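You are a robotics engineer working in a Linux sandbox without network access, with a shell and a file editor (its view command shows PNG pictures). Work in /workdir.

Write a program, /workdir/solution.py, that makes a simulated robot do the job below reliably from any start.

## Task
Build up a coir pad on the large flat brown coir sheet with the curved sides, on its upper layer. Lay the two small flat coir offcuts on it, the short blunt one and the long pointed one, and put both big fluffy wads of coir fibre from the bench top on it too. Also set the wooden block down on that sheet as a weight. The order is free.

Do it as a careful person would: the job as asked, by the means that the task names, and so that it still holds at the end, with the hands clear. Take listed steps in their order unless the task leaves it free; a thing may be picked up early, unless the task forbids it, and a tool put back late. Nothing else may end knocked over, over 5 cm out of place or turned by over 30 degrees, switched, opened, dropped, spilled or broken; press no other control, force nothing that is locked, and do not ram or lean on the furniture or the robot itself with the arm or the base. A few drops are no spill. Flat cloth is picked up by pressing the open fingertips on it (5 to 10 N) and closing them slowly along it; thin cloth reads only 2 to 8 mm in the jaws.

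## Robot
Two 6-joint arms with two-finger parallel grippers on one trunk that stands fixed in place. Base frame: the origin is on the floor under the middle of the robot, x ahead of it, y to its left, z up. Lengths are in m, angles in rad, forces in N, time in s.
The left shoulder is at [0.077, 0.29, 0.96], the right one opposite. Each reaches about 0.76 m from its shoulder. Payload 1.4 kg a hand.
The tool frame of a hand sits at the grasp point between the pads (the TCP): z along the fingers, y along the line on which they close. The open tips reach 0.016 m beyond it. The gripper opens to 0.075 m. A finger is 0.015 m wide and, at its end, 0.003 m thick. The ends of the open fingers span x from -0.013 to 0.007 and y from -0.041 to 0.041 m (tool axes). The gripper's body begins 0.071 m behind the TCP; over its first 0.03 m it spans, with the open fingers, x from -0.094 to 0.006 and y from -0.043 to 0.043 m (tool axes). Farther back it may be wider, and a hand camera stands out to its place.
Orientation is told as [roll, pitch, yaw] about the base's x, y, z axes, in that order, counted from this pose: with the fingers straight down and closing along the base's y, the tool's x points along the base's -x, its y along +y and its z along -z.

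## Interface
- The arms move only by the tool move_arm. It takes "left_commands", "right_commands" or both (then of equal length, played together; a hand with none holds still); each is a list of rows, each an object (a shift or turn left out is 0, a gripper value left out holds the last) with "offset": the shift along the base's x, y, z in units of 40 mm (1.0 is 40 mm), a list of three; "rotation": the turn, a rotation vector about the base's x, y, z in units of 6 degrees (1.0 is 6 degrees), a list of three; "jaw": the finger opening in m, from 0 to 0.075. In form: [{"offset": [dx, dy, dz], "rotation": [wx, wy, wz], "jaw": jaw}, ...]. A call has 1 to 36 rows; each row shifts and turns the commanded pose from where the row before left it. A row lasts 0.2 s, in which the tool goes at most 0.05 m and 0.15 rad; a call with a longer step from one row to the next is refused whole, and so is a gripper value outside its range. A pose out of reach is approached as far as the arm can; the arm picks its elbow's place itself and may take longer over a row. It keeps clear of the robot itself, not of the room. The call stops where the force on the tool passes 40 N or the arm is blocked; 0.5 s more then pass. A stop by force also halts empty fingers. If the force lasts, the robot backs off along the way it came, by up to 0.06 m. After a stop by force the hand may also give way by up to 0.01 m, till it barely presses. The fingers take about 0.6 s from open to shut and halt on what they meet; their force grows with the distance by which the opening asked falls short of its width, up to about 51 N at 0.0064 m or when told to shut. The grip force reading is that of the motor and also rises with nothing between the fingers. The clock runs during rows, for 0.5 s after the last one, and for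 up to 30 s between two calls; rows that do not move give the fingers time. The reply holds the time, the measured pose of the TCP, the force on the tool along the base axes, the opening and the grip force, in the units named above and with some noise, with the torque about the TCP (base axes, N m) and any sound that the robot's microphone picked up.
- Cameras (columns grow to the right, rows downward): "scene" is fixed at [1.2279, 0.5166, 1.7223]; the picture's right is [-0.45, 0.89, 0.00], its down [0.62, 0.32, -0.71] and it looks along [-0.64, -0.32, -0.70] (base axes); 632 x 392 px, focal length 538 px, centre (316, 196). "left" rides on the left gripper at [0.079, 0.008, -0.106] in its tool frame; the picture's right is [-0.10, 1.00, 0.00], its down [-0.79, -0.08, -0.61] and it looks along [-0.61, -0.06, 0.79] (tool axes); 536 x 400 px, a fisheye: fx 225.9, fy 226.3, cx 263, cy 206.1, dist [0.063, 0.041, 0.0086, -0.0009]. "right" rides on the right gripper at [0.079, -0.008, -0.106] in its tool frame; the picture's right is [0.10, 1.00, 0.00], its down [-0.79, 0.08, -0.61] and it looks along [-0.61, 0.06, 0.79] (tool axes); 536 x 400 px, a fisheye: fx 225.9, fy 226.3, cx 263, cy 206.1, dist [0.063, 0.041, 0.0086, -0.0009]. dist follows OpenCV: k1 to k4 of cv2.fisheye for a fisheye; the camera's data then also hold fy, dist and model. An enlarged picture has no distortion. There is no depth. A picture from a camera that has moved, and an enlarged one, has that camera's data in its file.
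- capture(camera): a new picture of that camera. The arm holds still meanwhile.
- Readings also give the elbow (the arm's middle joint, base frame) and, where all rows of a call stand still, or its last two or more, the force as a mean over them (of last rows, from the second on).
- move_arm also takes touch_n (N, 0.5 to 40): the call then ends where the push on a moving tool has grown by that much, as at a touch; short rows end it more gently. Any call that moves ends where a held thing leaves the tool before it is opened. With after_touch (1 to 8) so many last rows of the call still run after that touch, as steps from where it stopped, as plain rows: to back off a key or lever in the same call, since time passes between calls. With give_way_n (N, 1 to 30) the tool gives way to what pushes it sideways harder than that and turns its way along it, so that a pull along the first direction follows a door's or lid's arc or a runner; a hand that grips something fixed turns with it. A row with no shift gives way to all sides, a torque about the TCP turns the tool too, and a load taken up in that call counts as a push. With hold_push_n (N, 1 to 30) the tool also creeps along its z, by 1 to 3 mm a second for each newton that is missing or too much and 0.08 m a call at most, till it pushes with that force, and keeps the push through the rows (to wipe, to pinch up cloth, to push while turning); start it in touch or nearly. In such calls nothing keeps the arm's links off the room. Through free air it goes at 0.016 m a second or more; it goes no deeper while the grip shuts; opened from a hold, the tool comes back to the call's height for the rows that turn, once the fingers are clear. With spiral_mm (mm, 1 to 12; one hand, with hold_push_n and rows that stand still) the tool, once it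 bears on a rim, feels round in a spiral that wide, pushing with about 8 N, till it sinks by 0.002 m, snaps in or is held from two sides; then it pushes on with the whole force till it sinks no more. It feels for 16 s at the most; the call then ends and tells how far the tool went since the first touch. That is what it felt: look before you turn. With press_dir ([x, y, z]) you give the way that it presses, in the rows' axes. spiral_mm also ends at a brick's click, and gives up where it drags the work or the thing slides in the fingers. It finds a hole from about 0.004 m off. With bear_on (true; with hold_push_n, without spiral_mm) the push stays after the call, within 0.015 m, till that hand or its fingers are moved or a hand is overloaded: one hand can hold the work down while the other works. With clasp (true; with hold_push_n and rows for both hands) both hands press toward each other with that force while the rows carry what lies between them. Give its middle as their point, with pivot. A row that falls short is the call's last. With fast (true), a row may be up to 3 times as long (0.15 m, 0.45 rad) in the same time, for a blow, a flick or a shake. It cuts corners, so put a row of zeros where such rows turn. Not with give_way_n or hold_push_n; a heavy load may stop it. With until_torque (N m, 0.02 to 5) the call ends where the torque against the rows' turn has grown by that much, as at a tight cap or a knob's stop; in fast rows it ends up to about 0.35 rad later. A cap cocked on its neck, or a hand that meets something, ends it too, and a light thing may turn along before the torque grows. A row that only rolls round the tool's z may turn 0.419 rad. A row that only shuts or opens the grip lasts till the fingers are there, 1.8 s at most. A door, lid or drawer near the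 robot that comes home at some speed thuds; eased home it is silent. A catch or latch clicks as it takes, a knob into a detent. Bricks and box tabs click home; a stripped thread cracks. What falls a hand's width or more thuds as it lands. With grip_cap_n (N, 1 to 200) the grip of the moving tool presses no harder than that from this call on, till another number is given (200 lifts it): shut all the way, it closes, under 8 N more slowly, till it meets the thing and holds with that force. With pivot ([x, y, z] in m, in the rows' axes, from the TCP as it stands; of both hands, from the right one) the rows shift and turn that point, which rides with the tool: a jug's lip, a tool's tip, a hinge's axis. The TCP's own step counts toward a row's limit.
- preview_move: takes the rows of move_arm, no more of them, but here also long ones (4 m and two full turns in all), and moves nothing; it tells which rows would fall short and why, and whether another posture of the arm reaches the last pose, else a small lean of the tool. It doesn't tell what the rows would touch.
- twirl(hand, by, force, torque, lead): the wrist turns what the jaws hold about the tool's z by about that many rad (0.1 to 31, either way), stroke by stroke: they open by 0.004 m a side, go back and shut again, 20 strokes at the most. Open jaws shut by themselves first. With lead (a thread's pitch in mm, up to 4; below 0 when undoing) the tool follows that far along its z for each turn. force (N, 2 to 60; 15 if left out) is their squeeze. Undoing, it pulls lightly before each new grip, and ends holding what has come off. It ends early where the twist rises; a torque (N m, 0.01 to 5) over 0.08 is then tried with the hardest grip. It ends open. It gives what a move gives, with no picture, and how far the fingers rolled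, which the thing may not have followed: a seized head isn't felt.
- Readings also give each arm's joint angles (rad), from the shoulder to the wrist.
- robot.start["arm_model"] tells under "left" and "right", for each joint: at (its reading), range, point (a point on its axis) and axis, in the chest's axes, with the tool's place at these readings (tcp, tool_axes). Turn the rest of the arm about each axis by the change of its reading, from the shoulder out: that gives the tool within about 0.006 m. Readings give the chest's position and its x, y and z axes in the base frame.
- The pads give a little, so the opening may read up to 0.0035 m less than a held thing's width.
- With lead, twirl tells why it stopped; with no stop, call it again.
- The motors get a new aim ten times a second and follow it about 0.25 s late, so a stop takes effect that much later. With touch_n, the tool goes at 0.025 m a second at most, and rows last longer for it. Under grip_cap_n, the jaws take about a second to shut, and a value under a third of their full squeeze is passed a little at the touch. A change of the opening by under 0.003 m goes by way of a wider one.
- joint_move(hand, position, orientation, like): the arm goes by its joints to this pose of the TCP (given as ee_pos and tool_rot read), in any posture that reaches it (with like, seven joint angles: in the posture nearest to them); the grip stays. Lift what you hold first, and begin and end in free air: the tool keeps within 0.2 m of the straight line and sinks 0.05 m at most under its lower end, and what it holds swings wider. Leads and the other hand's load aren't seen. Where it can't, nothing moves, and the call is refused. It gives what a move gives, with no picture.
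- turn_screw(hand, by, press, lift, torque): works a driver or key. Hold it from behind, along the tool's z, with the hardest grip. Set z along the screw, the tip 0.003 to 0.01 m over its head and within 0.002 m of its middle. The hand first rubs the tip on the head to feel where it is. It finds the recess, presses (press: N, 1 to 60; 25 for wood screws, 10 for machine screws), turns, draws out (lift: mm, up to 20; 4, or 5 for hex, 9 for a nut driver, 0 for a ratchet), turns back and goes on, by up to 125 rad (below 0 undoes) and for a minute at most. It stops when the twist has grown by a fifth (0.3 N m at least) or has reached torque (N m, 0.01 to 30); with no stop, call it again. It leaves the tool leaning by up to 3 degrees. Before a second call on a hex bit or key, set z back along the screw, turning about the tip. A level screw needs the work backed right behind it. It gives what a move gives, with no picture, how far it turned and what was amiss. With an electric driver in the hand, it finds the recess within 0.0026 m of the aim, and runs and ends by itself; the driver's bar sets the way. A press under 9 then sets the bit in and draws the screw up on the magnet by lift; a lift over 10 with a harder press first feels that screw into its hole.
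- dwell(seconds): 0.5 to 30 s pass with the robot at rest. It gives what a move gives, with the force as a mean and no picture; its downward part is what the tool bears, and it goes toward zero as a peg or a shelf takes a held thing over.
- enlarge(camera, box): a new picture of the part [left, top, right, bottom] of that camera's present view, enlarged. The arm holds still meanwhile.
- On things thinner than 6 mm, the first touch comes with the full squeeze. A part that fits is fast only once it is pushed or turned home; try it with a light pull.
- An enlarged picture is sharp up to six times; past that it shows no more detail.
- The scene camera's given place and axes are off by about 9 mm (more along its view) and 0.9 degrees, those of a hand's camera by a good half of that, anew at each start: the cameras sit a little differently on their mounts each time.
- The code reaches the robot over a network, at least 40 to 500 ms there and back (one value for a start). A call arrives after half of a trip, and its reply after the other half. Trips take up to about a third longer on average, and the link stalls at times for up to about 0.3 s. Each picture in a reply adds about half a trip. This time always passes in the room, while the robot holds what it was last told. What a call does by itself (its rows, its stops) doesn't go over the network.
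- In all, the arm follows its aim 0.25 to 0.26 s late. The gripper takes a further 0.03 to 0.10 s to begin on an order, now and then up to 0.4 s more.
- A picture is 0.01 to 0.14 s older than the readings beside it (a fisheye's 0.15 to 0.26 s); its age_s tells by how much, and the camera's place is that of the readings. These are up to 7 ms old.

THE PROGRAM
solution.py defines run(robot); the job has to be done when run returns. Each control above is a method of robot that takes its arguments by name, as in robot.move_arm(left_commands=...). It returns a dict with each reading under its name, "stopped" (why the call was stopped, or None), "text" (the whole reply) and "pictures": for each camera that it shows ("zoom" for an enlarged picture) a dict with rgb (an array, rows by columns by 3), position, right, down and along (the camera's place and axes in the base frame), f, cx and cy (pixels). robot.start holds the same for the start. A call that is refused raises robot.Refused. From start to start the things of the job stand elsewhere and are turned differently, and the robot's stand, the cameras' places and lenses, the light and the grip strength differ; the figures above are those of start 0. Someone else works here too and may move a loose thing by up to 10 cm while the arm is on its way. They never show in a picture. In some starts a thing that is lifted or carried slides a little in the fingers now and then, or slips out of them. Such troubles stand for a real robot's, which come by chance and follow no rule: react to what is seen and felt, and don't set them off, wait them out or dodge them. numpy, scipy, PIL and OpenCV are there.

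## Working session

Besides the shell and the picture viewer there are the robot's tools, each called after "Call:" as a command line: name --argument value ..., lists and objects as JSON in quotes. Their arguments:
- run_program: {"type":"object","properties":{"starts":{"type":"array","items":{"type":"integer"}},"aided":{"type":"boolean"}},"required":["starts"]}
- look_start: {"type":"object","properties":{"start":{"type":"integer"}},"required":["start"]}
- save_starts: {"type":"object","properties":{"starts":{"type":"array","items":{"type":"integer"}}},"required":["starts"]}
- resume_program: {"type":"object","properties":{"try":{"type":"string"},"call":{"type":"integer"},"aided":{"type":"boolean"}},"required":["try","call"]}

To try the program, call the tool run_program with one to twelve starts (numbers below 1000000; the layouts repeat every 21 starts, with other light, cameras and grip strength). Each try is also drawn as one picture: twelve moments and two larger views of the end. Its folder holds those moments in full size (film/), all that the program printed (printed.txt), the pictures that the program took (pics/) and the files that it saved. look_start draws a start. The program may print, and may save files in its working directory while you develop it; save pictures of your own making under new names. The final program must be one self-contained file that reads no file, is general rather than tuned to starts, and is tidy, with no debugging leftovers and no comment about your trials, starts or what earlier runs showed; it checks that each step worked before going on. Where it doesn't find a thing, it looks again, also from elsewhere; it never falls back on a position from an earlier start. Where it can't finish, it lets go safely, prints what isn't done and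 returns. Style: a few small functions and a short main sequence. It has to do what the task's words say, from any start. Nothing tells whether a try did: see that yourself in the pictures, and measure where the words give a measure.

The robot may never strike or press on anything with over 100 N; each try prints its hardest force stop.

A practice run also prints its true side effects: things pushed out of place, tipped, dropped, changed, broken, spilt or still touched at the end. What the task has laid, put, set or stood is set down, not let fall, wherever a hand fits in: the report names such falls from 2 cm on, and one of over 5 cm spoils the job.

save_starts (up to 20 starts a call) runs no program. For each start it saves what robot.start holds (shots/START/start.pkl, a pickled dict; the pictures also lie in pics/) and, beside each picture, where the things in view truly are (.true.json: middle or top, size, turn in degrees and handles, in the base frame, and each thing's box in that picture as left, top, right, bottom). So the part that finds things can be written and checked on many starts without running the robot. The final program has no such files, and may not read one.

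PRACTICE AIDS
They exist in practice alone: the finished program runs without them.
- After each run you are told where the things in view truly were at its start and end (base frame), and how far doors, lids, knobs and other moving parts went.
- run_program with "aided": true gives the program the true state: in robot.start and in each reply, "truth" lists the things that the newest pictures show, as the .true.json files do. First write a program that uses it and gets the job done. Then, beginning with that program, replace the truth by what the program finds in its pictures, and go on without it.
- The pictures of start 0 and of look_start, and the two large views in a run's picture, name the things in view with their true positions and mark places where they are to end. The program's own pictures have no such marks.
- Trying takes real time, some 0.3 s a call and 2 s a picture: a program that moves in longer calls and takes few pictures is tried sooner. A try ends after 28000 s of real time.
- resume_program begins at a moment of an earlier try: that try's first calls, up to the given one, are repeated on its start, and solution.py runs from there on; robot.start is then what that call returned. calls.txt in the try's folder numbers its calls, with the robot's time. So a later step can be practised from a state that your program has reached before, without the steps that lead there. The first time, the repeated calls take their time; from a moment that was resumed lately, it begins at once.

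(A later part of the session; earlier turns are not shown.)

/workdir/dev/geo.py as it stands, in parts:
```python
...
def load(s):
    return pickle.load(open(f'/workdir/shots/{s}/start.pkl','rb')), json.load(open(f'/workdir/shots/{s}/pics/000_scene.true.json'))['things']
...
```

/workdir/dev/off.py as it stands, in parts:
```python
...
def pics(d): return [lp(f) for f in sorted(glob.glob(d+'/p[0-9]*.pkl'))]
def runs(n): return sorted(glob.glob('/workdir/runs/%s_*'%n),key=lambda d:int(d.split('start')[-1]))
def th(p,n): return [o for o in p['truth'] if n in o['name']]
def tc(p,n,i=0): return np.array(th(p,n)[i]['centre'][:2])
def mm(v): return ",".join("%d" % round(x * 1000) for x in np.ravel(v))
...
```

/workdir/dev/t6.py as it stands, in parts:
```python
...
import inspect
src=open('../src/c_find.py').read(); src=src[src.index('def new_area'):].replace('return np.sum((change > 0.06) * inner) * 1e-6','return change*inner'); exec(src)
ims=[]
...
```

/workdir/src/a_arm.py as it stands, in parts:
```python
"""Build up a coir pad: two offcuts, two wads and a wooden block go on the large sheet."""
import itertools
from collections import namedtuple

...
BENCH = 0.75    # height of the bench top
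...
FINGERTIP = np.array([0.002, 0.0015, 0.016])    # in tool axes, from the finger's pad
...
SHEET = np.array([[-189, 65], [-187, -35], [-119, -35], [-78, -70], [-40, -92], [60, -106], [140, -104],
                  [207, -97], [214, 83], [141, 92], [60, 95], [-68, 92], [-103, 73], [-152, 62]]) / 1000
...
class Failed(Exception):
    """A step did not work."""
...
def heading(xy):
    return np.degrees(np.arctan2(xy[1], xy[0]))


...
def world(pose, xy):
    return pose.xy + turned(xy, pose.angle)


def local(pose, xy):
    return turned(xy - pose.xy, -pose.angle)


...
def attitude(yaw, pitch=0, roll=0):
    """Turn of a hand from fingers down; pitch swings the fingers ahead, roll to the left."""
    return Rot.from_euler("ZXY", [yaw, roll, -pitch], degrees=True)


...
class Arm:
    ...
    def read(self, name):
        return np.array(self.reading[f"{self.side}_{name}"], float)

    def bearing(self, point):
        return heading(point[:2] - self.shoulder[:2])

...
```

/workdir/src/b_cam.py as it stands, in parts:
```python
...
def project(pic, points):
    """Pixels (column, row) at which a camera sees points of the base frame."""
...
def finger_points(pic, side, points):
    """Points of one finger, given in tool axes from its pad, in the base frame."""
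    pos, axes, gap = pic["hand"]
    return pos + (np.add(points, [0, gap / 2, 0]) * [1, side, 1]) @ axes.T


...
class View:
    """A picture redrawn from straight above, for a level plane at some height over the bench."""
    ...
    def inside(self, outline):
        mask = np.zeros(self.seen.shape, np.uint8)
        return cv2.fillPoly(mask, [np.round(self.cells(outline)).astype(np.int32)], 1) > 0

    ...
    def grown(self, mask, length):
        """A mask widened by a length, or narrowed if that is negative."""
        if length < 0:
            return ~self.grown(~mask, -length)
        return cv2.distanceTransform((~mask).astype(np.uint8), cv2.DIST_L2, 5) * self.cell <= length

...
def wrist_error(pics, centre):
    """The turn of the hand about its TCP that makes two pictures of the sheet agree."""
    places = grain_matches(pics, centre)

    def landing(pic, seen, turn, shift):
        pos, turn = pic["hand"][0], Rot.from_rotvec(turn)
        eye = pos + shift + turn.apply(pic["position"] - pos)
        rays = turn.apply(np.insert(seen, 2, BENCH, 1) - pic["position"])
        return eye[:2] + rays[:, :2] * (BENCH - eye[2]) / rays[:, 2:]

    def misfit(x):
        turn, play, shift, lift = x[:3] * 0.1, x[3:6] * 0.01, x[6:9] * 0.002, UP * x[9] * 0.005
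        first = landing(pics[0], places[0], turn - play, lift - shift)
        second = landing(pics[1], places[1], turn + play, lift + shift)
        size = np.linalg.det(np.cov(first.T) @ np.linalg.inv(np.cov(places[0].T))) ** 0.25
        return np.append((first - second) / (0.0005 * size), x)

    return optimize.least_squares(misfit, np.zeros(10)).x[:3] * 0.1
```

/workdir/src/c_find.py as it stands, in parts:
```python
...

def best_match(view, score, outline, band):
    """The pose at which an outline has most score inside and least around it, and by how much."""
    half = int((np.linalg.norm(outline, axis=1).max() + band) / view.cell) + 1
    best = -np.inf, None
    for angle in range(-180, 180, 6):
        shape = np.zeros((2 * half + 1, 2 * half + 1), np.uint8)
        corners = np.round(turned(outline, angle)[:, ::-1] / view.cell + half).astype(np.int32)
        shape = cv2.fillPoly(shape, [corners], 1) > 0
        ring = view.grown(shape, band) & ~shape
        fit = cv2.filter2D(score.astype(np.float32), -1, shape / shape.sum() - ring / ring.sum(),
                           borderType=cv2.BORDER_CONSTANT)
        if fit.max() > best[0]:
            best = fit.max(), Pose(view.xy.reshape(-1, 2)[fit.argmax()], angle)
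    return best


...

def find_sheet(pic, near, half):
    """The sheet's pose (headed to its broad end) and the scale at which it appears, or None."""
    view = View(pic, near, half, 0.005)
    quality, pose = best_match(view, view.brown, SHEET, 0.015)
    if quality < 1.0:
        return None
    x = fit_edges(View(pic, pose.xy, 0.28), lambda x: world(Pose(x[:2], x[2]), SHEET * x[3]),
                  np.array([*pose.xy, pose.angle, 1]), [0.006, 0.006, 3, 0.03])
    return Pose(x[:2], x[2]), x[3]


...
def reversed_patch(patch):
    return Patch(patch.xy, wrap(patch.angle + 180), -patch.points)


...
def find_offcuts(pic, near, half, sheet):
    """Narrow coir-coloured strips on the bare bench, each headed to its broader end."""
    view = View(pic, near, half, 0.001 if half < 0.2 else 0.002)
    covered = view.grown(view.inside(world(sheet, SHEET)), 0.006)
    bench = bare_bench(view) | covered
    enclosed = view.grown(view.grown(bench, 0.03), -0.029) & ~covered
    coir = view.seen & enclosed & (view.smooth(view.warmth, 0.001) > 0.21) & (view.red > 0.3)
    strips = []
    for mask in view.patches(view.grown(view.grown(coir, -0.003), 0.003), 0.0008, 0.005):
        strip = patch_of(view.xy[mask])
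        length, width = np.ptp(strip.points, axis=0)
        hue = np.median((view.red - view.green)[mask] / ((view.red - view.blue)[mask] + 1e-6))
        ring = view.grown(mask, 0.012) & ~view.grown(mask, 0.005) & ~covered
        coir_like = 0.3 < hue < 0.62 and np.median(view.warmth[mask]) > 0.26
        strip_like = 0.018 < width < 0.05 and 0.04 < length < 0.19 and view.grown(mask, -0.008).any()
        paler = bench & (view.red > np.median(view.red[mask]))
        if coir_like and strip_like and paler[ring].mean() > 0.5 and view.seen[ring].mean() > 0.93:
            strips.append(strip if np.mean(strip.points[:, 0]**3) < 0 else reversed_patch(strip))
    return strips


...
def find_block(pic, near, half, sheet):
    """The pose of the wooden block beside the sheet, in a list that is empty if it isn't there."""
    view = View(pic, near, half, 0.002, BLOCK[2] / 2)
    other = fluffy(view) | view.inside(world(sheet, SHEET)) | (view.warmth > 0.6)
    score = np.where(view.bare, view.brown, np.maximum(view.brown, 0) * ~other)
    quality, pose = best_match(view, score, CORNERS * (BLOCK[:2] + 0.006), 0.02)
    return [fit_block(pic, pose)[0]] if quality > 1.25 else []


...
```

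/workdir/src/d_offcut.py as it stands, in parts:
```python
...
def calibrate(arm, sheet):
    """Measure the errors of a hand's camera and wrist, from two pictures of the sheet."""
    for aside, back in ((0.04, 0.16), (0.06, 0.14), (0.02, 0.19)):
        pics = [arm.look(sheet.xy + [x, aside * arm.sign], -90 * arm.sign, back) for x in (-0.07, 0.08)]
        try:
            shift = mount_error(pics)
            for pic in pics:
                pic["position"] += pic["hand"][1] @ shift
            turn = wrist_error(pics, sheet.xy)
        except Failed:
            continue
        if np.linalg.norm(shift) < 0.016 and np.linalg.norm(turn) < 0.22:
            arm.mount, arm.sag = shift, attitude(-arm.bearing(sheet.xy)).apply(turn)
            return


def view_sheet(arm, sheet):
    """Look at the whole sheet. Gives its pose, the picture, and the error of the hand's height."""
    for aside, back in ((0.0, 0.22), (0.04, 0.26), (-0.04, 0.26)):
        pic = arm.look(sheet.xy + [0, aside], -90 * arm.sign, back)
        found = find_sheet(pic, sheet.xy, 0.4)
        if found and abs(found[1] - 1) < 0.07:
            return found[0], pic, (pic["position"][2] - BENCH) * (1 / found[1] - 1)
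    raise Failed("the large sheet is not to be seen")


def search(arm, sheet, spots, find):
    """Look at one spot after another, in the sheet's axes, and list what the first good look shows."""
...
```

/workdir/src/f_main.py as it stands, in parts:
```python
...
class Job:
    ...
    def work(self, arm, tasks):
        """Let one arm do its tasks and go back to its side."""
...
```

```bash
cd /workdir && cat src/f_main.py src/dbg.py; cat dev/rs.sh dev/lg.sh dev/t9.py dev/off.py
```

```text
# ---------------------------------------------------------------- the job

class Job:
    """What is known of the bench, and how far the work has got."""

    def __init__(self, robot):
        self.robot = robot
        self.sheet, self.face = None, None    # the sheet's pose, and how it last looked
        self.blocks, self.grain = [], None    # where the block was last seen, and its top
        self.wads = []                        # the wads on the sheet
        self.number, self.tries = 1, 0        # which thing of its kind is at hand, and which try

    def get_bearings(self, arm):
        self.sheet = self.sheet or first_sight(self.robot, arm)
        calibrate(arm, self.sheet)
        arm.lift += view_sheet(arm, self.sheet)[2]
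        self.face = sheet_face(self.survey(arm), self.sheet)

    def survey(self, arm):
        self.sheet, pic, _ = view_sheet(arm, self.sheet)
        return pic

    def loose_offcuts(self, pic, near, half):
        return find_offcuts(pic, near, half, self.sheet)

    def loose_wads(self, pic, near, half):
        return [wad for wad in find_wads(pic, near, half, self.sheet, self.blocks)
                if not on_sheet(self.sheet, wad.xy)
                and all(np.linalg.norm(wad.xy - laid.xy) > 0.07 for laid in self.wads)]

    def loose_block(self, pic, near, half):
        found = find_block(pic, near, half, self.sheet)
        if self.grain is not None and not (found and fit_block(pic, found[0])[1] > 1.4):
            return find_grain(pic, near, half, self.grain) or found
        return found

    def trouble_in(self, action, *details):
        """Do something, and return what went wrong, if anything."""
        try:
            action(*details)
        except (Failed, self.robot.Refused) as trouble:
            return trouble
        return None

    def attempt(self, arm, step, check):
        """Repeat a step till its check passes. Returns the last trouble if it never does."""
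        for self.tries in range(TRIES):
            trouble = self.trouble_in(step, arm, self)
            if trouble:
                self.trouble_in(let_go, arm)
            doubt = self.trouble_in(check, arm, self)
            if not doubt:
                return None
        return trouble or doubt

    def work(self, arm, tasks):
        """Let one arm do its tasks and go back to its side."""
        lost = self.trouble_in(self.get_bearings, arm) and self.trouble_in(self.get_bearings, arm)
        for name, self.number, step, check in tasks:
            trouble = lost or self.attempt(arm, step, check)
            if trouble:
                print(f"Not done: {name} ({trouble}).")
        self.trouble_in(arm.park)


def let_go(arm):
    """Set down whatever the hand holds where it is, and get clear."""
    if arm.load:
        for _ in range(2):
            arm.press(2, [{}] * 30)
    arm.release()
    arm.rise(CLEAR)


def run(robot):
    left, right, job = Arm(robot, "left"), Arm(robot, "right"), Job(robot)
    job.trouble_in(left.park)
    job.work(right, [("the first offcut", 1, lay_offcut, check_offcut),
                     ("the second offcut", 2, lay_offcut, check_offcut)])
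    job.work(left, [("the first wad", 1, put_wad, check_wad),
                    ("the second wad", 2, put_wad, check_wad),
                    ("the block", 1, set_block, check_block)])


# ---- development only
import pickle, sys, time
np.set_printoptions(precision=4, suppress=True, linewidth=200)
_LOG = open("log.txt", "w"); TRUTH = {}; _N = [0]
def log(*a): print(*a, file=_LOG, flush=True)
def res(*a): print(*a, file=open("res.txt", "a")); log("##", *a)
def mm(v): return ",".join("%d" % round(x * 1000) for x in np.ravel(v))
def note(r):
    t = r.get("truth")
    if t: TRUTH["now"] = t["things"] if isinstance(t, dict) else t
def thing(n): return [o for o in TRUTH.get("now", []) if n in o["name"]]
def plypose():
    o = [o for o in thing("ply") if "coir" in o["name"]][0]; c = np.array(o["own_corners"])
    return np.array(o["centre"]), heading(c[2] + c[3] - c[0] - c[1]) + 3.4
def brief(arm):
    if not thing("coir ply"): return ""
    P, a = plypose(); near = min([o for n in ("offcut", "wad", "block") for o in thing(n)], key=lambda o: np.linalg.norm((o["centre"] - arm.pos)[:2]))
    low = min(c[2] for c in near["corners"]) if "corners" in near else near["foot_top_z"][0]
    return "\n        ply %s %.0f | %s %s low %s %s" % (mm(P[:2]), a, near["name"][:8], mm(near["centre"]), mm(low), near.get("tilt", ""))
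_play = Arm.play
def _play2(self, rows, **k):
    _play(self, rows, **k); r = self.reading; note(r); h = self.side
    who = "<".join(sys._getframe(i).f_code.co_name for i in (2, 3, 4))
    log(h[0], who, len(rows), "t", r["time_s"], mm(self.pos), np.round(self.rot.as_euler("ZXY", degrees=True), 1), "F", r[h + "_wrist_force"], "M", r[h + "_moment"], "g", r[h + "_finger_gap"], r[h + "_grasp_force"], (r["stopped"] or "")[:90], "REACH" if "out of reach" in r["text"] else "", brief(self))
Arm.play = _play2
_picture = Arm.picture
def _picture2(self):
    p = _picture(self); _N[0] += 1
    who = "<".join(sys._getframe(i).f_code.co_name for i in (1, 2, 3))
    q = dict(p); q["rgb"] = cv2.imencode(".png", p["rgb"])[1]; q["truth"] = TRUTH.get("now"); q["who"] = who; q["side"] = self.side
    pickle.dump(q, open("p%03d.pkl" % _N[0], "wb")); log("picture", _N[0], who)
    return p
Arm.picture = _picture2
def state():
    if not thing("coir ply"): return ""
    P, a = plypose(); s = "ply %s %.0f" % (mm(P[:2]), a)
    for n in ("pointed", "narrow", "wad", "block"):
        for o in thing(n): s += " | %s %s" % (n[:3], mm(attitude(-a).apply(np.array(o["centre"]) - P))) + (" y%d t%s" % (o["yaw"], o.get("tilt")) if n == "block" else "") + (" %.2f" % o["lies_open"] if n[0] in "pn" else "")
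    return s
_Finit = Failed.__init__
def _Finit2(self, *a): _Finit(self, *a); res("   FAILED p%d" % _N[0], "<".join(sys._getframe(i).f_code.co_name for i in (2, 3, 4, 5, 6)), str(a[0])[:100])
Failed.__init__ = _Finit2
_attempt = Job.attempt; SKIP = []
def _attempt2(self, arm, step, check):
    name = step.__name__ + str(self.number)
    if any(k in name for k in SKIP): return
    r = _attempt(self, arm, step, check); res(name, "tries", self.tries + 1, "t", arm.reading["time_s"], "p%d" % _N[0], state()); return r
Job.attempt = _attempt2
_grip = Arm.grip
def _grip2(self, *a): _grip(self, *a); res("   grip", self.gap, mm(self.pos), np.round(self.rot.as_euler("ZXY", degrees=True)))
Arm.grip = _grip2
_release = Arm.release
def _release2(self, *a):
    if self.load: res("   release", self.gap, mm(self.pos), np.round(self.rot.as_euler("ZXY", degrees=True)))
    _release(self, *a)
Arm.release = _release2
#!/bin/bash
for d in /workdir/runs/$1_*; do echo "== ${d##*/}: tries $(grep -o 'tries [0-9]*' $d/res.txt | cut -d' ' -f2 | tr '\n' ' ')"; grep FAILED $d/res.txt | grep -v "check_" | sed 's/<trouble_in.*_attempt2//; s/<trouble_in[^ ]*//' | cut -c1-150 | head -12; tail -1 $d/res.txt | sed 's/.* ply/   ply/'; done
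#!/bin/bash
# lg.sh dir from to
sed -n "/$2/,/$3/p" $1/log.txt | python -c "
import sys,re
t=sys.stdin.read().replace('\n        ',' || ').replace('_play2<','')
t=re.sub(r' M \[[^\]]*\]','',t); t=re.sub(r' +',' ',t)
print(t)"
from off import *
ims=[]
for a in sys.argv[2:]:
    d,*ns=a.split(':')
    for n in ns:
        p=lp('../runs/%s/p%03d.pkl'%(d,int(n))); im=np.ascontiguousarray(p['rgb'][:,:,::-1])
        for side in (-1,1): cv2.circle(im,tuple(project(p,finger_points(p,side,FINGERTIP)).astype(int).tolist()),3,(0,0,255),-1)
        for o in p['truth'] or []:
            if 'own_corners' in o: cv2.polylines(im,[project(p,np.array(o['own_corners'])).astype(np.int32)],True,(0,255,0))
        ims.append(lab(cv2.resize(im,None,fx=.7,fy=.7),d[-7:]+' '+n))
show(ims,int(sys.argv[1]))
import glob,pickle,cv2,numpy as np,sys
from mont import mont
for _f in sorted(glob.glob('/workdir/src/[a-z]_*.py')): exec(compile(open(_f).read(),_f,'exec'))
np.set_printoptions(precision=3,suppress=True,linewidth=200)
def lp(f):
    p=pickle.load(open(f,'rb')); p['rgb']=cv2.imdecode(p['rgb'],1); p['file']=f; return p
def pics(d): return [lp(f) for f in sorted(glob.glob(d+'/p[0-9]*.pkl'))]
def runs(n): return sorted(glob.glob('/workdir/runs/%s_*'%n),key=lambda d:int(d.split('start')[-1]))
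def th(p,n): return [o for o in p['truth'] if n in o['name']]
def tc(p,n,i=0): return np.array(th(p,n)[i]['centre'][:2])
def mm(v): return ",".join("%d" % round(x * 1000) for x in np.ravel(v))
def img(v):
    im=np.clip(v.rgb[:,:,::-1]*220,0,255).astype(np.uint8); im[~v.seen]=im[~v.seen]//2+np.uint8([80,0,0]); return np.ascontiguousarray(im)
def gray(a,lo,hi): return cv2.applyColorMap(np.clip((a-lo)/(hi-lo)*255,0,255).astype(np.uint8),cv2.COLORMAP_JET)
def draw(im,v,xy,col=(0,255,0)): cv2.polylines(im,[np.round(v.cells(np.array(xy)[:,:2])).astype(np.int32)],True,col)
def lab(im,t): cv2.putText(im,str(t),(3,14),0,0.5,(0,255,255),1); return im
def show(ims,c): cv2.imwrite('/workdir/view/t.png',mont(ims,c))
def bear(p): return heading(p['hand'][0][:2]-[0.06,0.3 if p['side']=='left' else -0.3])
def fix(p,sag,mount):
    q=dict(p); pos,ax,g=p['hand']; T=Rot.from_rotvec(attitude(bear(p)).apply(sag)); ax=T.as_matrix()@ax
    q['position']=pos+T.apply(p['position']-pos)+ax@mount
    for k in('right','down','along'): q[k]=T.apply(p[k])
    q['hand']=pos,ax,g; return q
```

```bash
cd /workdir && ls runs | tr '\n' ' '; echo; ls dev; grep picture runs/028_start53/log.txt | head -8;  grep picture runs/028_start54/log.txt | grep calib; cat dev/t8.py dev/evo.py; cat dev/mont.py
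```

```text
003_start17 004_start0 005_start0 006_start0 006_start11 006_start2 007_start0 008_start0 009_start6 010_start18 011_start14 011_start2 012_start10 012_start11 012_start15 013_start31 013_start36 013_start52 014_start0 014_start11 014_start2 015_start0 015_start11 015_start2 016_start0 016_start11 016_start2 017_start0 017_start11 017_start2 018_start1 018_start19 018_start22 018_start26 018_start33 018_start4 018_start7 018_start9 019_start0 019_start19 019_start2 019_start9 020_start0 020_start1 020_start19 020_start2 020_start4 020_start9 021_start1 021_start2 021_start9 022_start1 022_start2 022_start9 023_start0 023_start1 023_start19 023_start2 023_start4 023_start9 024_start0 024_start1 024_start4 024_start9 025_start1 025_start19 025_start4 025_start7 025_start9 026_start1 026_start19 026_start9 027_start10 027_start19 027_start20 027_start3 027_start5 027_start9 028_start42 028_start44 028_start48 028_start50 028_start53 028_start54 028_start55 028_start57 c18_start1 c18_start19 c18_start22 c18_start26 c18_start33 c18_start4 c18_start7 c18_start9 
base.py
cu.py
ev.py
evo.py
geo.py
lg.sh
mont.py
off.py
pinch.py
plot.py
pm.py
pnp.py
recal.py
rs.sh
sfm.py
skip.py
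t.py
t1.py
t2.py
t3.py
t4.py
t5.py
t6.py
t7.py
t8.py
t9.py
tipoff.py
x1.py
x2.py
x3.py
x4.py
x5.py
picture 1 _picture2<look<calibrate
picture 2 _picture2<look<calibrate
picture 3 _picture2<look<view_sheet
picture 4 _picture2<look<view_sheet
picture 5 _picture2<look<search
picture 6 _picture2<look<home_in
picture 7 _picture2<look<view_sheet
picture 8 _picture2<look<search
picture 1 _picture2<look<calibrate
picture 2 _picture2<look<calibrate
picture 13 _picture2<look<calibrate
picture 14 _picture2<look<calibrate
picture 15 _picture2<look<calibrate
picture 16 _picture2<look<calibrate
picture 17 _picture2<look<calibrate
picture 18 _picture2<look<calibrate
from off import *
ims=[]
for d in runs('028')+[ '../runs/c18_start7']:
  for i,p in enumerate(pics(d)[:60]):
    if p['side']!='right' or not ('search' in p['who'] or 'c18' in d and i==3): continue
    pos,ax,_=p['hand']; c=(pos+ax[:,2]*(pos[2]-BENCH)/-ax[2,2])[:2]; S=Pose(tc(p,'coir ply'),0)
    V=[q for q in pics(d)[:i] if 'view_sheet' in q['who']]
    if V: S=find_sheet(V[-1],S.xy,0.4)[0]
    F=[s for s in find_offcuts(p,c,0.3,S) if not any(np.linalg.norm(s.xy-o['centre'][:2])<0.055 and o['top_z']<0.752 for o in th(p,'offcut'))]
    if F and len(ims)<7 or 'c18' in d:
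        v=View(p,c,0.3); im=img(v); b=bare_bench(v); im[b]=im[b]*np.array([.7,1,.7])
        for s in F: draw(im,v,cv2.convexHull(world(s,s.points).astype(np.float32))[:,0],(0,0,255))
        ims.append(lab(im,p['file'][-16:]))
show(ims,4)
from off import *
bad=[];n=0
for d in runs('c18')+runs('019')+runs('020')+runs('021')+sum([runs(a) for a in sys.argv[1:]],[]):
  for i,p in enumerate(pics(d)):
    if p['side']!='right' or not('home_in' in p['who'] or i==3): continue
    P=Pose(tc(p,'ply'),0)
    c,h=(P.xy+[0,-0.2],0.3) if i==3 else (p['hand'][0][:2],0.16)
    f=find_offcuts(p,c,h,P); n+=1
    T=[o for o in th(p,'offcut') if o['top_z']<0.753]
    miss=[o['name'][:4] for o in T if (i==3 or np.linalg.norm(o['centre'][:2]-c)<0.04) and not any(np.linalg.norm(s.xy-o['centre'][:2])<0.03 for s in f)]
    false=[mm(s.xy) for s in f if not any(np.linalg.norm(s.xy-o['centre'][:2])<0.03 for o in th(p,'offcut'))]
    L=[mm(np.ptp(s.points,axis=0)) for s in f]
    if miss or false:
        print(p['file'][-22:],miss,false,L); v=View(p,c,h,h/150); bad.append(lab(img(v),p['file'][-20:]))
print(n)
if bad: show(bad[:12],4)
import pickle, numpy as np, cv2, sys
def mont(ims, cols):
    h=max(i.shape[0] for i in ims); w=max(i.shape[1] for i in ims)
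    rows=(len(ims)+cols-1)//cols
    out=np.zeros((rows*h,cols*w,3),np.uint8)
    for k,i in enumerate(ims):
        if i.ndim==2: i=np.dstack([i]*3)
        out[k//cols*h:k//cols*h+i.shape[0],k%cols*w:k%cols*w+i.shape[1]]=i
    return out
if __name__=='__main__':
  for g,rng in enumerate([range(0,9),range(9,18),range(18,27)]):
    ims=[]
    for s in rng:
        d=pickle.load(open(f'shots/{s}/start.pkl','rb'))
        im=d['pictures']['scene']['rgb'][:,:,::-1].copy()
        cv2.putText(im,str(s),(5,25),0,0.8,(0,255,255),2)
        ims.append(im)
    cv2.imwrite(f'view/m{g}.png',mont(ims,3))
```

```bash
cd /workdir/dev && python t9.py 4 028_start53:1:2 028_start54:1:2:13:14 028_start42:1:2
```

```text
(no output)
```

View /workdir/view/t.png

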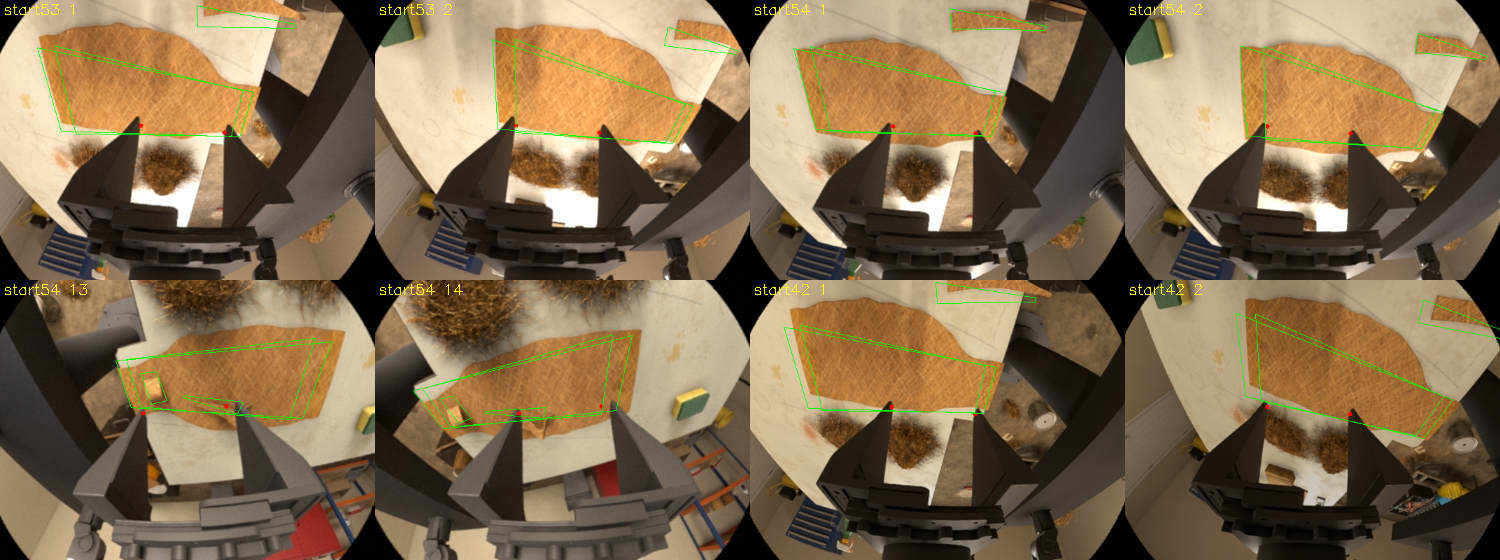

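```bash
cd /workdir/dev && cat > t10.py <<'EOF'
from off import *
def tips2(pic):
    warmth = ndimage.gaussian_filter(pic["rgb"][..., 0].astype(float) - pic["rgb"][..., 2], 0.7)
    tips = []
    for side in (-1, 1):
        col, row = project(pic, finger_points(pic, side, FINGERTIP)).astype(int)
        window = warmth[row - 30:row + 35, col - 35:col + 35]
        parts, _ = ndimage.label(ndimage.binary_opening(window < 0.6 * np.median(window[:30]), np.ones((3, 2))))
        finger = np.bincount(parts[-1], minlength=2)[1:].argmax() + 1
        rows, cols = np.nonzero(parts == finger)
        if not len(rows) or rows[0] == 0:
            raise Failed("the fingertips are not to be seen")
        tips.append([col - 35 + cols[rows <= rows[0] + 2].mean(), row - 30 + rows[0]])
    return np.array(tips)
for d in runs('027')+runs('028'):
    P=[p for p in pics(d) if 'calibrate' in p['who']]
    for side in ('right','left'):
        Q=[p for p in P if p['side']==side][:2]
        if not Q: continue
        pred=np.array([project(Q[0],finger_points(Q[0],s,FINGERTIP)) for s in (-1,1)])
        out=[]
        for f,a in ((fingertip_pixels,Q),(tips2,Q[0]),(tips2,Q[1])):
            try: out.append(np.round((f(a)-pred).ravel(),1))
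            except Failed: out.append(None)
        print(d[-7:],side[0],*out)
EOF
python t10.py
```

```text
_start3 r [-4.   1.6 -3.9  2.7] [-4.2  1.6 -3.7  2.7] [-24.8  -0.4  -3.7   2.7]
_start3 l [-13.   -5.1  -7.9  -7.3] None [-13.5  -5.1  33.5 -28.3]
_start5 r [ -9.3 -12.2  -4.7 -12. ] None [ -9.5 -12.2  -4.5 -12. ]
_start5 l [-6.8  6.3 -7.9  5. ] None None
_start9 r [ 1.7 -2.9  1.1 -2.9] [ 1.7 -2.9  5.7 -2.9] None
_start9 l [-1.7 -4.1 -1.1 -5.3] [-34.8 -18.1  -0.6  -5.3] [ -1.7  -4.1  33.7 -26.3]
start10 r [ -4.  -11.5   7.   -9.3] None [ -4.2 -11.5   6.8  -9.3]
start10 l [-1.1 -6.5  0.9 -7.7] None [-1.6 -6.5  1.1 -7.7]
start19 r [-1.9 -1.4 -3.9 -2.2] [-1.9 -1.4 32.9 -7.2] None
start19 l [ 2.  -8.1  4.7 -9.2] None None
start20 r [-6.3 -1.5 -7.4 -2.4] [-6.8 -0.5 -7.4 -2.4] None
start20 l [ 3.8 -1.1  9.4 -1.5] None [ 3.3 -1.1  9.6 -1.5]
start42 r [-3.6 -8.3  3.1 -7.1] None [-4.1 -7.3  3.1 -7.1]
start42 l [ 3.9  1.  -0.6  1.7] None None
start44 r [-12.7  -0.2  -4.3  -0.1] [-12.6  -0.2  -4.   -0.1] None
start44 l [-9.9 -2.1 -3.7 -3.3] [-34.7 -27.1  -3.5  -2.3] None
start48 r [6.8 1.2 5.2 1.4] [ 6.9  1.2 32.7 -7.6] None
start48 l [-1.3 -4.6 -4.2 -3.8] None None
start50 r [ 7.1 -2.8  8.1 -2.4] [ 7.2 -2.8  8.3 -2.4] [-34.8 -10.8   8.3  -2.4]
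start50 l [-0.3 -5.5 -0.3 -5.8] [-34.9 -28.5  -0.3  -5.8] None
start53 r [ 14.4  31.7   5.6 -11.2] [ -6.4 -12.3   6.  -11.2] None
start53 l [ -3.6 -13.6  -1.7 -14.9] [ -4.2 -12.6  -1.4 -14.9] [ -3.8 -13.6  -1.2 -13.9]
start54 r [-6.7 -4.5  2.3 -4.3] [-7.  -4.5  2.6 -4.3] [-6.6 -4.5  2.3 -4.3]
start54 l [-1.7 -5.3 15.8 -7.5] [-25.5 -23.3  16.   -8.5] [-2.5 -6.3 16.2 -8.5]
start55 r [ -3.1 -10.3   7.3  -9.1] None [ -3.1 -10.3   7.3  -9.1]
start55 l [-3.8 -5.2 -3.5 -4.2] [  7.5 -14.2  -3.2  -5.2] None
start57 r [ 6.9 -1.9  0.  -1.9] None [ 7.  -1.9  0.3 -1.9]
start57 l [ 1.7 -3.9 -1.  -4.1] None [ 1.4 -3.9 -0.8 -4.1]
```

```bash
cd /workdir && python - <<'EOF'
import re
def sub(f,a,b):
    s=open(f).read(); assert s.count(a)==1,(f,a,s.count(a)); open(f,'w').write(s.replace(a,b))
def fn(f,name,new):
    s=open(f).read(); m=re.search(r'^def %s\(.*?(?=^\S|\Z)'%name,s[:],re.S|re.M)
    i=s.index('def %s('%name); j=re.search(r'\n\n\n(?=\S)|\n*\Z',s[i:]).start()+i
    open(f,'w').write(s[:i]+new.strip('\n')+s[j:])
open('dev/ed.py','w').write('''import re
def sub(f,a,b):
    f='/workdir/src/'+f; s=open(f).read(); assert s.count(a)==1,(f,a,s.count(a)); open(f,'w').write(s.replace(a,b))
def fn(f,name,new):
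    f='/workdir/src/'+f; s=open(f).read()
    i=s.index('\\ndef %s('%name)+1; j=re.search(r'\\n\\n\\n(?=\\S)|\\n*\\Z',s[i:]).start()+i
    open(f,'w').write(s[:i]+new.strip('\\n')+s[j:])
''')
EOF
cd dev && python - <<'EOF'
from ed import *
fn('b_cam.py','fingertip_pixels','''
def fingertip_pixel(pic, expected):
    """A fingertip in front of the sheet: the topmost point of the grey that reaches into the brown."""
    col, row = expected.astype(int)
    window = pic["rgb"][row - 30:row + 35, col - 35:col + 35].astype(float)
    warmth = ndimage.gaussian_filter(window[..., 0] - window[..., 2], 0.7)
    parts, _ = ndimage.label(ndimage.binary_opening(warmth < 0.55 * np.median(warmth[:30]), np.ones((3, 2))))
    rows, cols = np.nonzero(parts == np.bincount(parts[-1], minlength=2)[1:].argmax() + 1)
    if not len(rows) or rows[0] == 0 or np.ptp(cols[rows < rows[0] + 8]) > 16:
        raise Failed("the fingertips are not to be seen")
    return col - 35 + cols[rows <= rows[0] + 2].mean(), row - 30 + rows[0]
''')
fn('b_cam.py','mount_error','''
def mount_error(pic):
    """How far a hand's camera sits from its supposed place, judged by the fingertips."""
    tips = np.array([finger_points(pic, side, FINGERTIP) for side in (-1, 1)])
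    seen = [fingertip_pixel(pic, expected) for expected in project(pic, tips)]

    def misfit(shift):
        return np.append(project(pic, tips - pic["hand"][1] @ shift) - seen, shift / 0.005)

    fit = optimize.least_squares(misfit, np.zeros(3), x_scale=0.005)
    if np.abs(fit.fun[:4]).max() > 3 or np.linalg.norm(fit.x) > 0.03:
        raise Failed("the fingertips are not to be made out")
    return fit.x
''')
sub('b_cam.py','''    return optimize.least_squares(misfit, np.zeros(10)).x[:3] * 0.1
''','''    turn = optimize.least_squares(misfit, np.zeros(10)).x[:3] * 0.1
    if np.linalg.norm(turn) > 0.25:
        raise Failed("the pictures of the sheet do not agree")
    return turn
''')
fn('d_offcut.py','calibrate','''
def first_good(action, choices):
    """What an action gives with the first of some choices that lets it work."""
    for choice in choices[:-1]:
        with contextlib.suppress(Failed):
            return action(*choice)
    return action(*choices[-1])


def calibrate(arm, sheet):
    """Measure the errors of a hand's camera and wrist, from pictures of the sheet."""
    def look(x, aside, back):
        return arm.look(world(sheet, [x, 0]) + [0, aside * arm.sign], -90 * arm.sign, back)

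    def mount(x, aside):
        return mount_error(look(x, aside, 0.095))

    def wrist(aside, back):
        return wrist_error([look(x, aside, back) for x in (-0.07, 0.08)], sheet.xy)

    arm.mount += first_good(mount, [(0.06, 0.065), (0.09, 0.09), (0.03, 0.04), (0.1, 0.05)])
    turn = first_good(wrist, [(0.04, 0.16), (0.06, 0.14), (0.02, 0.19)])
    arm.sag += attitude(-arm.bearing(sheet.xy)).apply(turn)
''')
sub('a_arm.py','import itertools\n','import contextlib\nimport itertools\n')
sub('c_find.py','def best_match(view, score, outline, band):','def best_match(view, score, outline, band, angles):')
sub('c_find.py','''    for angle in range(-180, 180, 6):
        shape''','''    for angle in angles:
        shape''')
sub('c_find.py','''def find_sheet(pic, near, half):''','''def find_sheet(pic, near, half, angles=range(-180, 180, 6)):''')
sub('c_find.py','SHEET, 0.015)','SHEET, 0.015, angles)')
sub('c_find.py','+ 0.006), 0.02)','+ 0.006), 0.02, range(-90, 90, 6))')
sub('d_offcut.py','find_sheet(pic, sheet.xy, 0.4)','find_sheet(pic, sheet.xy, 0.4, sheet.angle + np.arange(-48, 49, 6))')
EOF
cat > t11.py <<'EOF'
from off import *
import json
for s in sorted(int(d.split('/')[-1]) for d in glob.glob('../shots/*')):
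    d=pickle.load(open(f'../shots/{s}/start.pkl','rb')); p=d['pictures']['scene']
    T=json.load(open(glob.glob(f'../shots/{s}/pics/*scene.true.json')[0])); T=T['things'] if isinstance(T,dict) else T
    o=[o for o in T if 'coir ply' in o['name']][0]; c=np.array(o['own_corners']); a=heading(c[2]+c[3]-c[0]-c[1])+3.4
    v=View(p,np.array([0.45,0]),0.5,0.005)
    q1=best_match(v,v.brown,SHEET,0.015,range(-90,90,6))[0]; q2=best_match(v,v.brown,SHEET,0.015,range(90,270,6))[0]
    f=find_sheet(p,np.array([0.45,0]),0.5)
    print(s,'%.2f %.2f'%(q1,q2),mm(f[0].xy-o['centre'][:2]),'%.0f %.0f'%(f[0].angle,a),end=' | ')
EOF
python t11.py
```

```text
0 1.77 1.25 4,5 0 0 | 1 1.22 1.02 3,1 -1 0 | 2 1.56 1.07 -5,-1 -0 0 | 3 1.77 1.13 11,-2 -0 0 | 4 1.35 0.94 -6,-11 -1 0 | 5 1.76 1.25 -13,-7 1 0 | 6 1.65 1.14 -11,11 0 0 | 7 1.33 0.97 3,-14 1 0 | 8 1.61 1.14 10,-1 -0 0 | 9 1.58 1.11 27,-27 0 0 | 10 1.67 1.14 -5,2 0 0 | 11 1.52 1.17 5,30 -1 0 | 12 1.37 0.96 2,4 -2 0 | 13 1.59 1.20 -15,-14 0 0 | 14 1.58 1.03 -30,6 -1 0 | 15 1.54 1.01 -12,-4 -0 0 | 16 1.40 1.08 -7,-15 -0 0 | 17 1.43 1.11 -14,-14 1 0 | 18 1.59 1.21 -10,16 -2 0 | 19 1.74 1.24 18,-15 1 0 | 20 1.67 1.14 16,3 0 0 | 21 1.77 1.17 -2,-25 1 0 | 22 1.29 0.94 4,5 0 0 | 23 1.56 1.05 -28,-21 1 0 | 24 1.75 1.24 -7,-2 0 0 | 25 1.58 1.20 -10,-16 1 0 | 26 1.50 1.18 -32,22 -2 0 | 27 1.74 1.22 2,10 -1 0 | 28 1.72 1.24 -21,-2 0 0 | 29 1.71 1.13 -8,-9 -1 0 | 30 1.54 1.19 -28,-10 -1 0 | 31 1.51 1.18 -32,-33 0 0 | 32 1.50 1.20 -10,-15 1 0 | 33 1.03 0.82 20,-9 -0 0 | 34 1.22 0.91 4,18 -0 0 | 35 1.56 1.42 -5,16 -0 0 | 36 1.64 1.11 -13,1 1 0 | 37 1.41 1.04 14,1 -0 0 | 38 1.71 1.26 -6,-19 -1 0 | 39 1.63 1.17 -1,-20 0 0 | 
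```

```bash
cd /workdir/dev && sed -n '/picture 18/,$p' ../runs/028_start54/log.txt | grep -E "picture|##" | head -30 | cut -c1-150; cat > t.py <<'EOF'
from off import *
for d in runs('028')[5:6]:
  for p in pics(d):
    if 'view_sheet' in p['who']:
      c=tc(p,'coir ply'); v=View(p,c,0.4,0.005)
      q1=best_match(v,v.brown,SHEET,0.015,range(-48,49,6)); q2=best_match(v,v.brown,SHEET,0.015,range(54,310,6))
      print(p['file'][-8:],'%.2f'%q1[0],mm(q1[1].xy-c),q1[1].angle,'%.2f'%q2[0],mm(q2[1].xy-c),q2[1].angle)
EOF
python t.py | head -20
```

```text
picture 18 _picture2<look<calibrate
picture 19 _picture2<look<view_sheet
picture 20 _picture2<look<view_sheet
picture 21 _picture2<look<search
##    FAILED p21 leaning<look<search<put_wad<trouble_in out of the left arm's reach
picture 22 _picture2<look<view_sheet
##    FAILED p22 check_wad<trouble_in<attempt<_attempt2<work it is not to be seen on the sheet
picture 23 _picture2<look<search
##    FAILED p23 leaning<look<search<put_wad<trouble_in out of the left arm's reach
picture 24 _picture2<look<view_sheet
##    FAILED p24 check_wad<trouble_in<attempt<_attempt2<work it is not to be seen on the sheet
picture 25 _picture2<look<search
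##    FAILED p25 leaning<look<search<put_wad<trouble_in out of the left arm's reach
picture 26 _picture2<look<view_sheet
##    FAILED p26 check_wad<trouble_in<attempt<_attempt2<work it is not to be seen on the sheet
picture 27 _picture2<look<search
##    FAILED p27 leaning<look<search<put_wad<trouble_in out of the left arm's reach
picture 28 _picture2<look<view_sheet
##    FAILED p28 check_wad<trouble_in<attempt<_attempt2<work it is not to be seen on the sheet
picture 29 _picture2<look<search
##    FAILED p29 leaning<look<search<put_wad<trouble_in out of the left arm's reach
picture 30 _picture2<look<view_sheet
##    FAILED p30 check_wad<trouble_in<attempt<_attempt2<work it is not to be seen on the sheet
picture 31 _picture2<look<search
##    FAILED p31 leaning<look<search<put_wad<trouble_in out of the left arm's reach
picture 32 _picture2<look<view_sheet
##    FAILED p32 check_wad<trouble_in<attempt<_attempt2<work it is not to be seen on the sheet
picture 33 _picture2<look<search
##    FAILED p33 leaning<look<search<put_wad<trouble_in out of the left arm's reach
picture 34 _picture2<look<view_sheet
p003.pkl 1.77 0,5 0 1.25 115,-5 180
p004.pkl 1.81 -5,5 0 1.26 115,-5 180
p007.pkl 1.81 -5,5 0 1.27 115,-5 180
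p010.pkl 1.77 -5,0 0 1.26 115,-5 180
p019.pkl 1.12 35,-30 12 1.14 80,-30 174
p020.pkl 1.09 35,-30 12 1.14 75,-30 174
p022.pkl 1.05 35,-35 12 1.13 65,-35 174
p024.pkl 1.05 35,-35 12 1.13 65,-35 174
p026.pkl 1.04 35,-35 12 1.14 65,-35 174
p028.pkl 1.03 35,-35 12 1.14 65,-35 174
p030.pkl 1.05 35,-35 12 1.13 65,-35 174
p032.pkl 1.04 35,-35 12 1.13 65,-35 174
p034.pkl 1.04 35,-35 12 1.14 65,-35 174
p036.pkl 1.05 35,-35 12 1.13 65,-35 174
p038.pkl 1.04 35,-35 12 1.13 65,-35 174
p040.pkl 1.04 35,-35 12 1.13 65,-35 174
p042.pkl 1.05 35,-35 12 1.13 65,-35 174
p044.pkl 1.05 35,-35 12 1.13 65,-35 174
p046.pkl 1.05 35,-35 12 1.13 65,-35 174
p048.pkl 1.05 35,-35 12 1.13 65,-35 174
```

```bash
cd /workdir/dev && cat > t12.py <<'EOF'
from off import *
from multiprocessing import Pool
def one(d):
  out=[]; P=pics(d)[:70]; S=None
  for i,p in enumerate(P):
    if p['side']!='right' or not p['truth']: continue
    if 'view_sheet' in p['who']:
        f=find_sheet(p,tc(p,'coir ply'),0.4,range(-12,13,6)); S=f[0] if f else S
    if S is None or not ('search' in p['who'] or 'home_in' in p['who']): continue
    pos,ax,_=p['hand']; c=(pos+ax[:,2]*(pos[2]-BENCH)/-ax[2,2])[:2]
    half=0.3 if 'search' in p['who'] else 0.18
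    v=View(p,c,half,0.001 if half<0.2 else 0.002); cov=v.grown(v.inside(world(S,SHEET)),0.006); sh=v.grown(cov,-0.02)&v.seen
    for s in find_offcuts(p,c,half,S):
        true=any(np.linalg.norm(s.xy-o['centre'][:2])<0.055 for o in th(p,'offcut') if o['centre'][1]<S.xy[1]-0.1)
        m=v.inside(cv2.convexHull(world(s,s.points).astype(np.float32))[:,0]); ring=v.grown(m,0.012)&~v.grown(m,0.005)&~cov
        out.append((true,half,np.median(v.red[m]),np.median(v.warmth[m]),np.median(v.blue[ring]),np.median(v.warmth[ring]),np.median(v.blue[ring])/np.median(v.blue[m]),np.median(v.warmth[m])/np.median(v.warmth[sh]) if sh.any() else np.nan,*local(S,s.xy),p['file'][-22:]))
  return out
R=sum(Pool(6).map(one,runs('028')+runs('027')+runs('c18')+runs('025')+runs('023')+runs('020')),[])
for h in (0.3,0.18):
  A=np.array([r[2:-1] for r in R if r[0] and r[1]==h]); print(len(A)); print(np.nanpercentile(A,[0,2,50,98,100],axis=0))
for r in R:
  if not r[0]: print(np.array(r[1:-1]),r[-1])
EOF
nproc; time python t12.py
```

```text
2
81
[[ 0.757  0.325  0.84  -0.009  2.216  0.945 -0.134 -0.231]
 [ 0.766  0.332  0.853 -0.002  2.223  0.958 -0.133 -0.23 ]
 [ 0.821  0.347  0.917  0.009  2.356  0.988 -0.037 -0.221]
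 [ 0.904  0.365  0.978  0.029  2.495  1.024 -0.029 -0.151]
 [ 0.913  0.375  1.03   0.04   2.512  1.027 -0.028 -0.149]]
128
[[ 0.58   0.337  0.656 -0.001  2.118  0.979 -0.142 -0.249]
 [ 0.581  0.34   0.656  0.     2.126  0.983 -0.131 -0.234]
 [ 0.769  0.356  0.817  0.018  2.364  1.046 -0.042 -0.216]
 [ 0.9    0.389  0.958  0.053  2.657  1.155 -0.007 -0.145]
 [ 0.928  0.396  0.995  0.055  2.727  1.157 -0.002 -0.136]]
[ 0.3    0.411  0.371  0.869  0.009  4.796  1.069 -0.136  0.127] s/028_start44/p012.pkl
[ 0.3    0.474  0.377  0.959  0.002  4.747  1.079 -0.136  0.125] s/028_start44/p028.pkl
[ 0.3    0.432  0.372  0.925 -0.007  4.977  1.072 -0.137  0.126] s/028_start44/p041.pkl
[ 0.3    0.432  0.352  0.782  0.018  4.202  1.013 -0.135  0.126] s/028_start44/p057.pkl
[ 0.3    0.406  0.37   0.92  -0.001  5.405  1.077 -0.136  0.127] s/028_start44/p065.pkl
[ 0.3    0.69   0.233  0.988  0.002  2.37   0.666 -0.14   0.124] s/028_start50/p012.pkl
real	0m9.071s
user	0m15.692s
sys	0m1.471s
```

```bash
cd /workdir/dev && python - <<'EOF'
from ed import *
sub('c_find.py','''        paler = bench & (view.red > np.median(view.red[mask]))
        if coir_like and strip_like and paler[ring].mean() > 0.5 and view.seen[ring].mean() > 0.93:
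            strips.append(strip if np.mean(strip.points[:, 0]**3) < 0 else reversed_patch(strip))
    return strips
''','''        contrast = view.red[ring] / np.median(view.red[mask])
        on_bench = np.mean(bench[ring] & (contrast > 1) & (contrast < 1.6)) > 0.5
        if coir_like and strip_like and on_bench and view.seen[ring].mean() > 0.93:
            strips.append(strip if np.mean(strip.points[:, 0]**3) < 0 else reversed_patch(strip))
    return [strip for strip in strips if np.linalg.norm(strip.xy - near) < 0.75 * half]
''')
EOF
python t12.py; cd ..; grep -n "set_block\|leave_block" runs/028_start44/log.txt | head -3 | cut -c1-100; dev/lg.sh runs/028_start44 'take_block' 'set_block1' | cut -c1-230 | head -60
```

```text
81
[[ 0.757  0.325  0.84  -0.009  2.216  0.945 -0.134 -0.231]
 [ 0.766  0.332  0.853 -0.002  2.223  0.958 -0.133 -0.23 ]
 [ 0.821  0.347  0.917  0.009  2.356  0.988 -0.037 -0.221]
 [ 0.904  0.365  0.978  0.029  2.495  1.024 -0.029 -0.151]
 [ 0.913  0.375  1.03   0.04   2.512  1.027 -0.028 -0.149]]
128
[[ 0.58   0.337  0.656 -0.001  2.118  0.979 -0.142 -0.249]
 [ 0.581  0.34   0.656  0.     2.126  0.983 -0.131 -0.234]
 [ 0.769  0.356  0.817  0.018  2.364  1.046 -0.042 -0.216]
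 [ 0.9    0.389  0.958  0.053  2.657  1.155 -0.007 -0.145]
 [ 0.928  0.396  0.995  0.055  2.727  1.157 -0.002 -0.136]]
531:l move<travel<set_block 2 t 523.9 447,360,821 [-76.9  -0.2 -23.9] F [0.5, -0.4, 1.8] M [0.02, 0.
533:picture 89 _picture2<block_offset<set_block
534:l move<take_block<set_block 1 t 526.2 446,360,810 [-76.8   0.2 -24.2] F [-0.3, -0.5, 1.9] M [0.0
l move<take_block<set_block 1 t 526.2 446,360,810 [-76.8 0.2 -24.2] F [-0.3, -0.5, 1.9] g 0.075 0.0 || ply 416,-41 4 | wooden p 453,349,770 low 750 0
l move<take_block<set_block 4 t 527.8 450,360,779 [-76.5 0.1 -24.2] F [0.2, 0.2, 2.1] g 0.075 0.1 || ply 416,-41 4 | wooden p 453,349,770 low 750 0
l move<take_block<set_block 1 t 528.7 446,360,775 [-76.6 -0.2 -24.2] F [0.7, -0.3, 1.8] g 0.075 0.1 || ply 416,-41 4 | wooden p 453,349,770 low 750 0
l grip<_grip2<take_block 3 t 530.2 446,359,775 [-76.6 -0.1 -24.2] F [-0.8, -0.1, 1.5] g 0.058 55.3 || ply 416,-41 4 | wooden p 452,349,770 low 750 0
## grip 0.058 446,359,775 [-77. -0. -24.]
l move<via<rise 3 t 532.0 437,357,799 [-76.5 -2. -24.1] F [-1.0, 0.1, -0.7] g 0.0573 55.1 || ply 416,-41 4 | wooden p 443,347,771 low 750 0
l move<via<leave_block 14 t 535.5 402,94,814 [-75.5 0.9 -24.6] F [-0.8, 2.3, -0.9] g 0.057 53.9 || ply 416,-41 4 | wooden p 410,83,782 low 760 3
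l move<leave_block<set_block 6 t 537.4 433,-9,813 [-75.4 0.9 -24.8] F [-5.6, 4.8, -1.4] g 0.057 53.9 || ply 416,-41 4 | wooden p 441,-21,781 low 759 3
l move<leave_block<set_block 1 t 538.3 429,-9,811 [-74.9 -0.1 -23.7] F [-7.4, 6.0, -1.3] g 0.057 53.7 || ply 416,-41 4 | wooden p 436,-20,779 low 756 3
l move<leave_block<set_block 3 t 539.6 436,-16,804 [-75.5 0.9 -26.4] F [-0.6, 0.7, 5.6] g 0.057 54.3 || ply 417,-42 4 | wooden p 444,-31,773 low 752 3
l move<leave_block<set_block 3 t 540.8 444,-27,803 [-75.8 2.1 -29.5] F [-0.2, 0.2, 7.0] g 0.057 53.6 || ply 417,-42 4 | wooden p 452,-43,774 low 752 4
l move<leave_block<set_block 3 t 542.3 464,-16,802 [-73.8 6.8 -28.5] F [-1.8, 4.3, 10.1] g 0.057 54.6 || ply 415,-42 5 | wooden p 478,-30,776 low 751 9
l move<leave_block<set_block 4 t 544.3 472,-16,806 [-73.7 8.3 -28.3] F [1.0, -0.5, 1.2] g 0.057 54.1 stopped in row 4 (left hand): the arm was blocked; the commanded pose is now the measured || ply 412,-42 4 | wooden p 485,-28,777
## FAILED p89 check<move<leave_block<set_block<trouble_in stopped in row 4 (left hand): the arm was blocked; the commanded pose is now the measured one
l press<let_go<trouble_in 30 t 551.0 475,-21,805 [-73.8 8.6 -29.8] F [-0.2, 0.1, 3.3] g 0.057 53.9 || ply 412,-42 4 | wooden p 488,-33,777 low 752 10
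l press<let_go<trouble_in 30 t 557.7 477,-22,804 [-73.8 8.8 -30.2] F [-0.8, 0.9, 3.8] g 0.057 54.4 || ply 412,-42 4 | wooden p 489,-35,777 low 752 10
## release 0.057 477,-22,804 [-74. 9. -30.]
l release<_release2<let_go 8 t 560.2 472,-18,796 [-73.9 8.1 -29. ] F [0.3, 0.1, 2.5] g 0.0731 0.7 || ply 412,-42 4 | wooden p 489,-35,772 low 752 0
l move<via<rise 3 t 561.5 462,-12,839 [-74. 6.4 -26.5] F [-1.2, 1.3, -2.9] g 0.0731 0.0 || ply 411,-43 4 | wooden p 484,-35,772 low 752 0
l move<via<rise 1 t 562.4 470,-18,857 [-74. 7.5 -28.4] F [-0.9, 0.8, -3.8] g 0.0731 0.0 || ply 411,-43 4 | wooden p 484,-35,772 low 752 0
l move<travel<look 6 t 564.2 389,-15,983 [-89. 8.9 -8.1] F [4.8, -4.8, 4.2] g 0.0731 0.0 || ply 411,-43 4 | coir wad 347,-32,773 low 766 
picture 90 _picture2<look<view_sheet
## set_block1 tries 1 t 565.4 p90 ply 411,-43 4 | poi -14,-63,5 1.00 | nar -128,14,11 0.82 | wad -63,15,21 | wad 167,17,13 | blo 73,3,20 y111 t0
```

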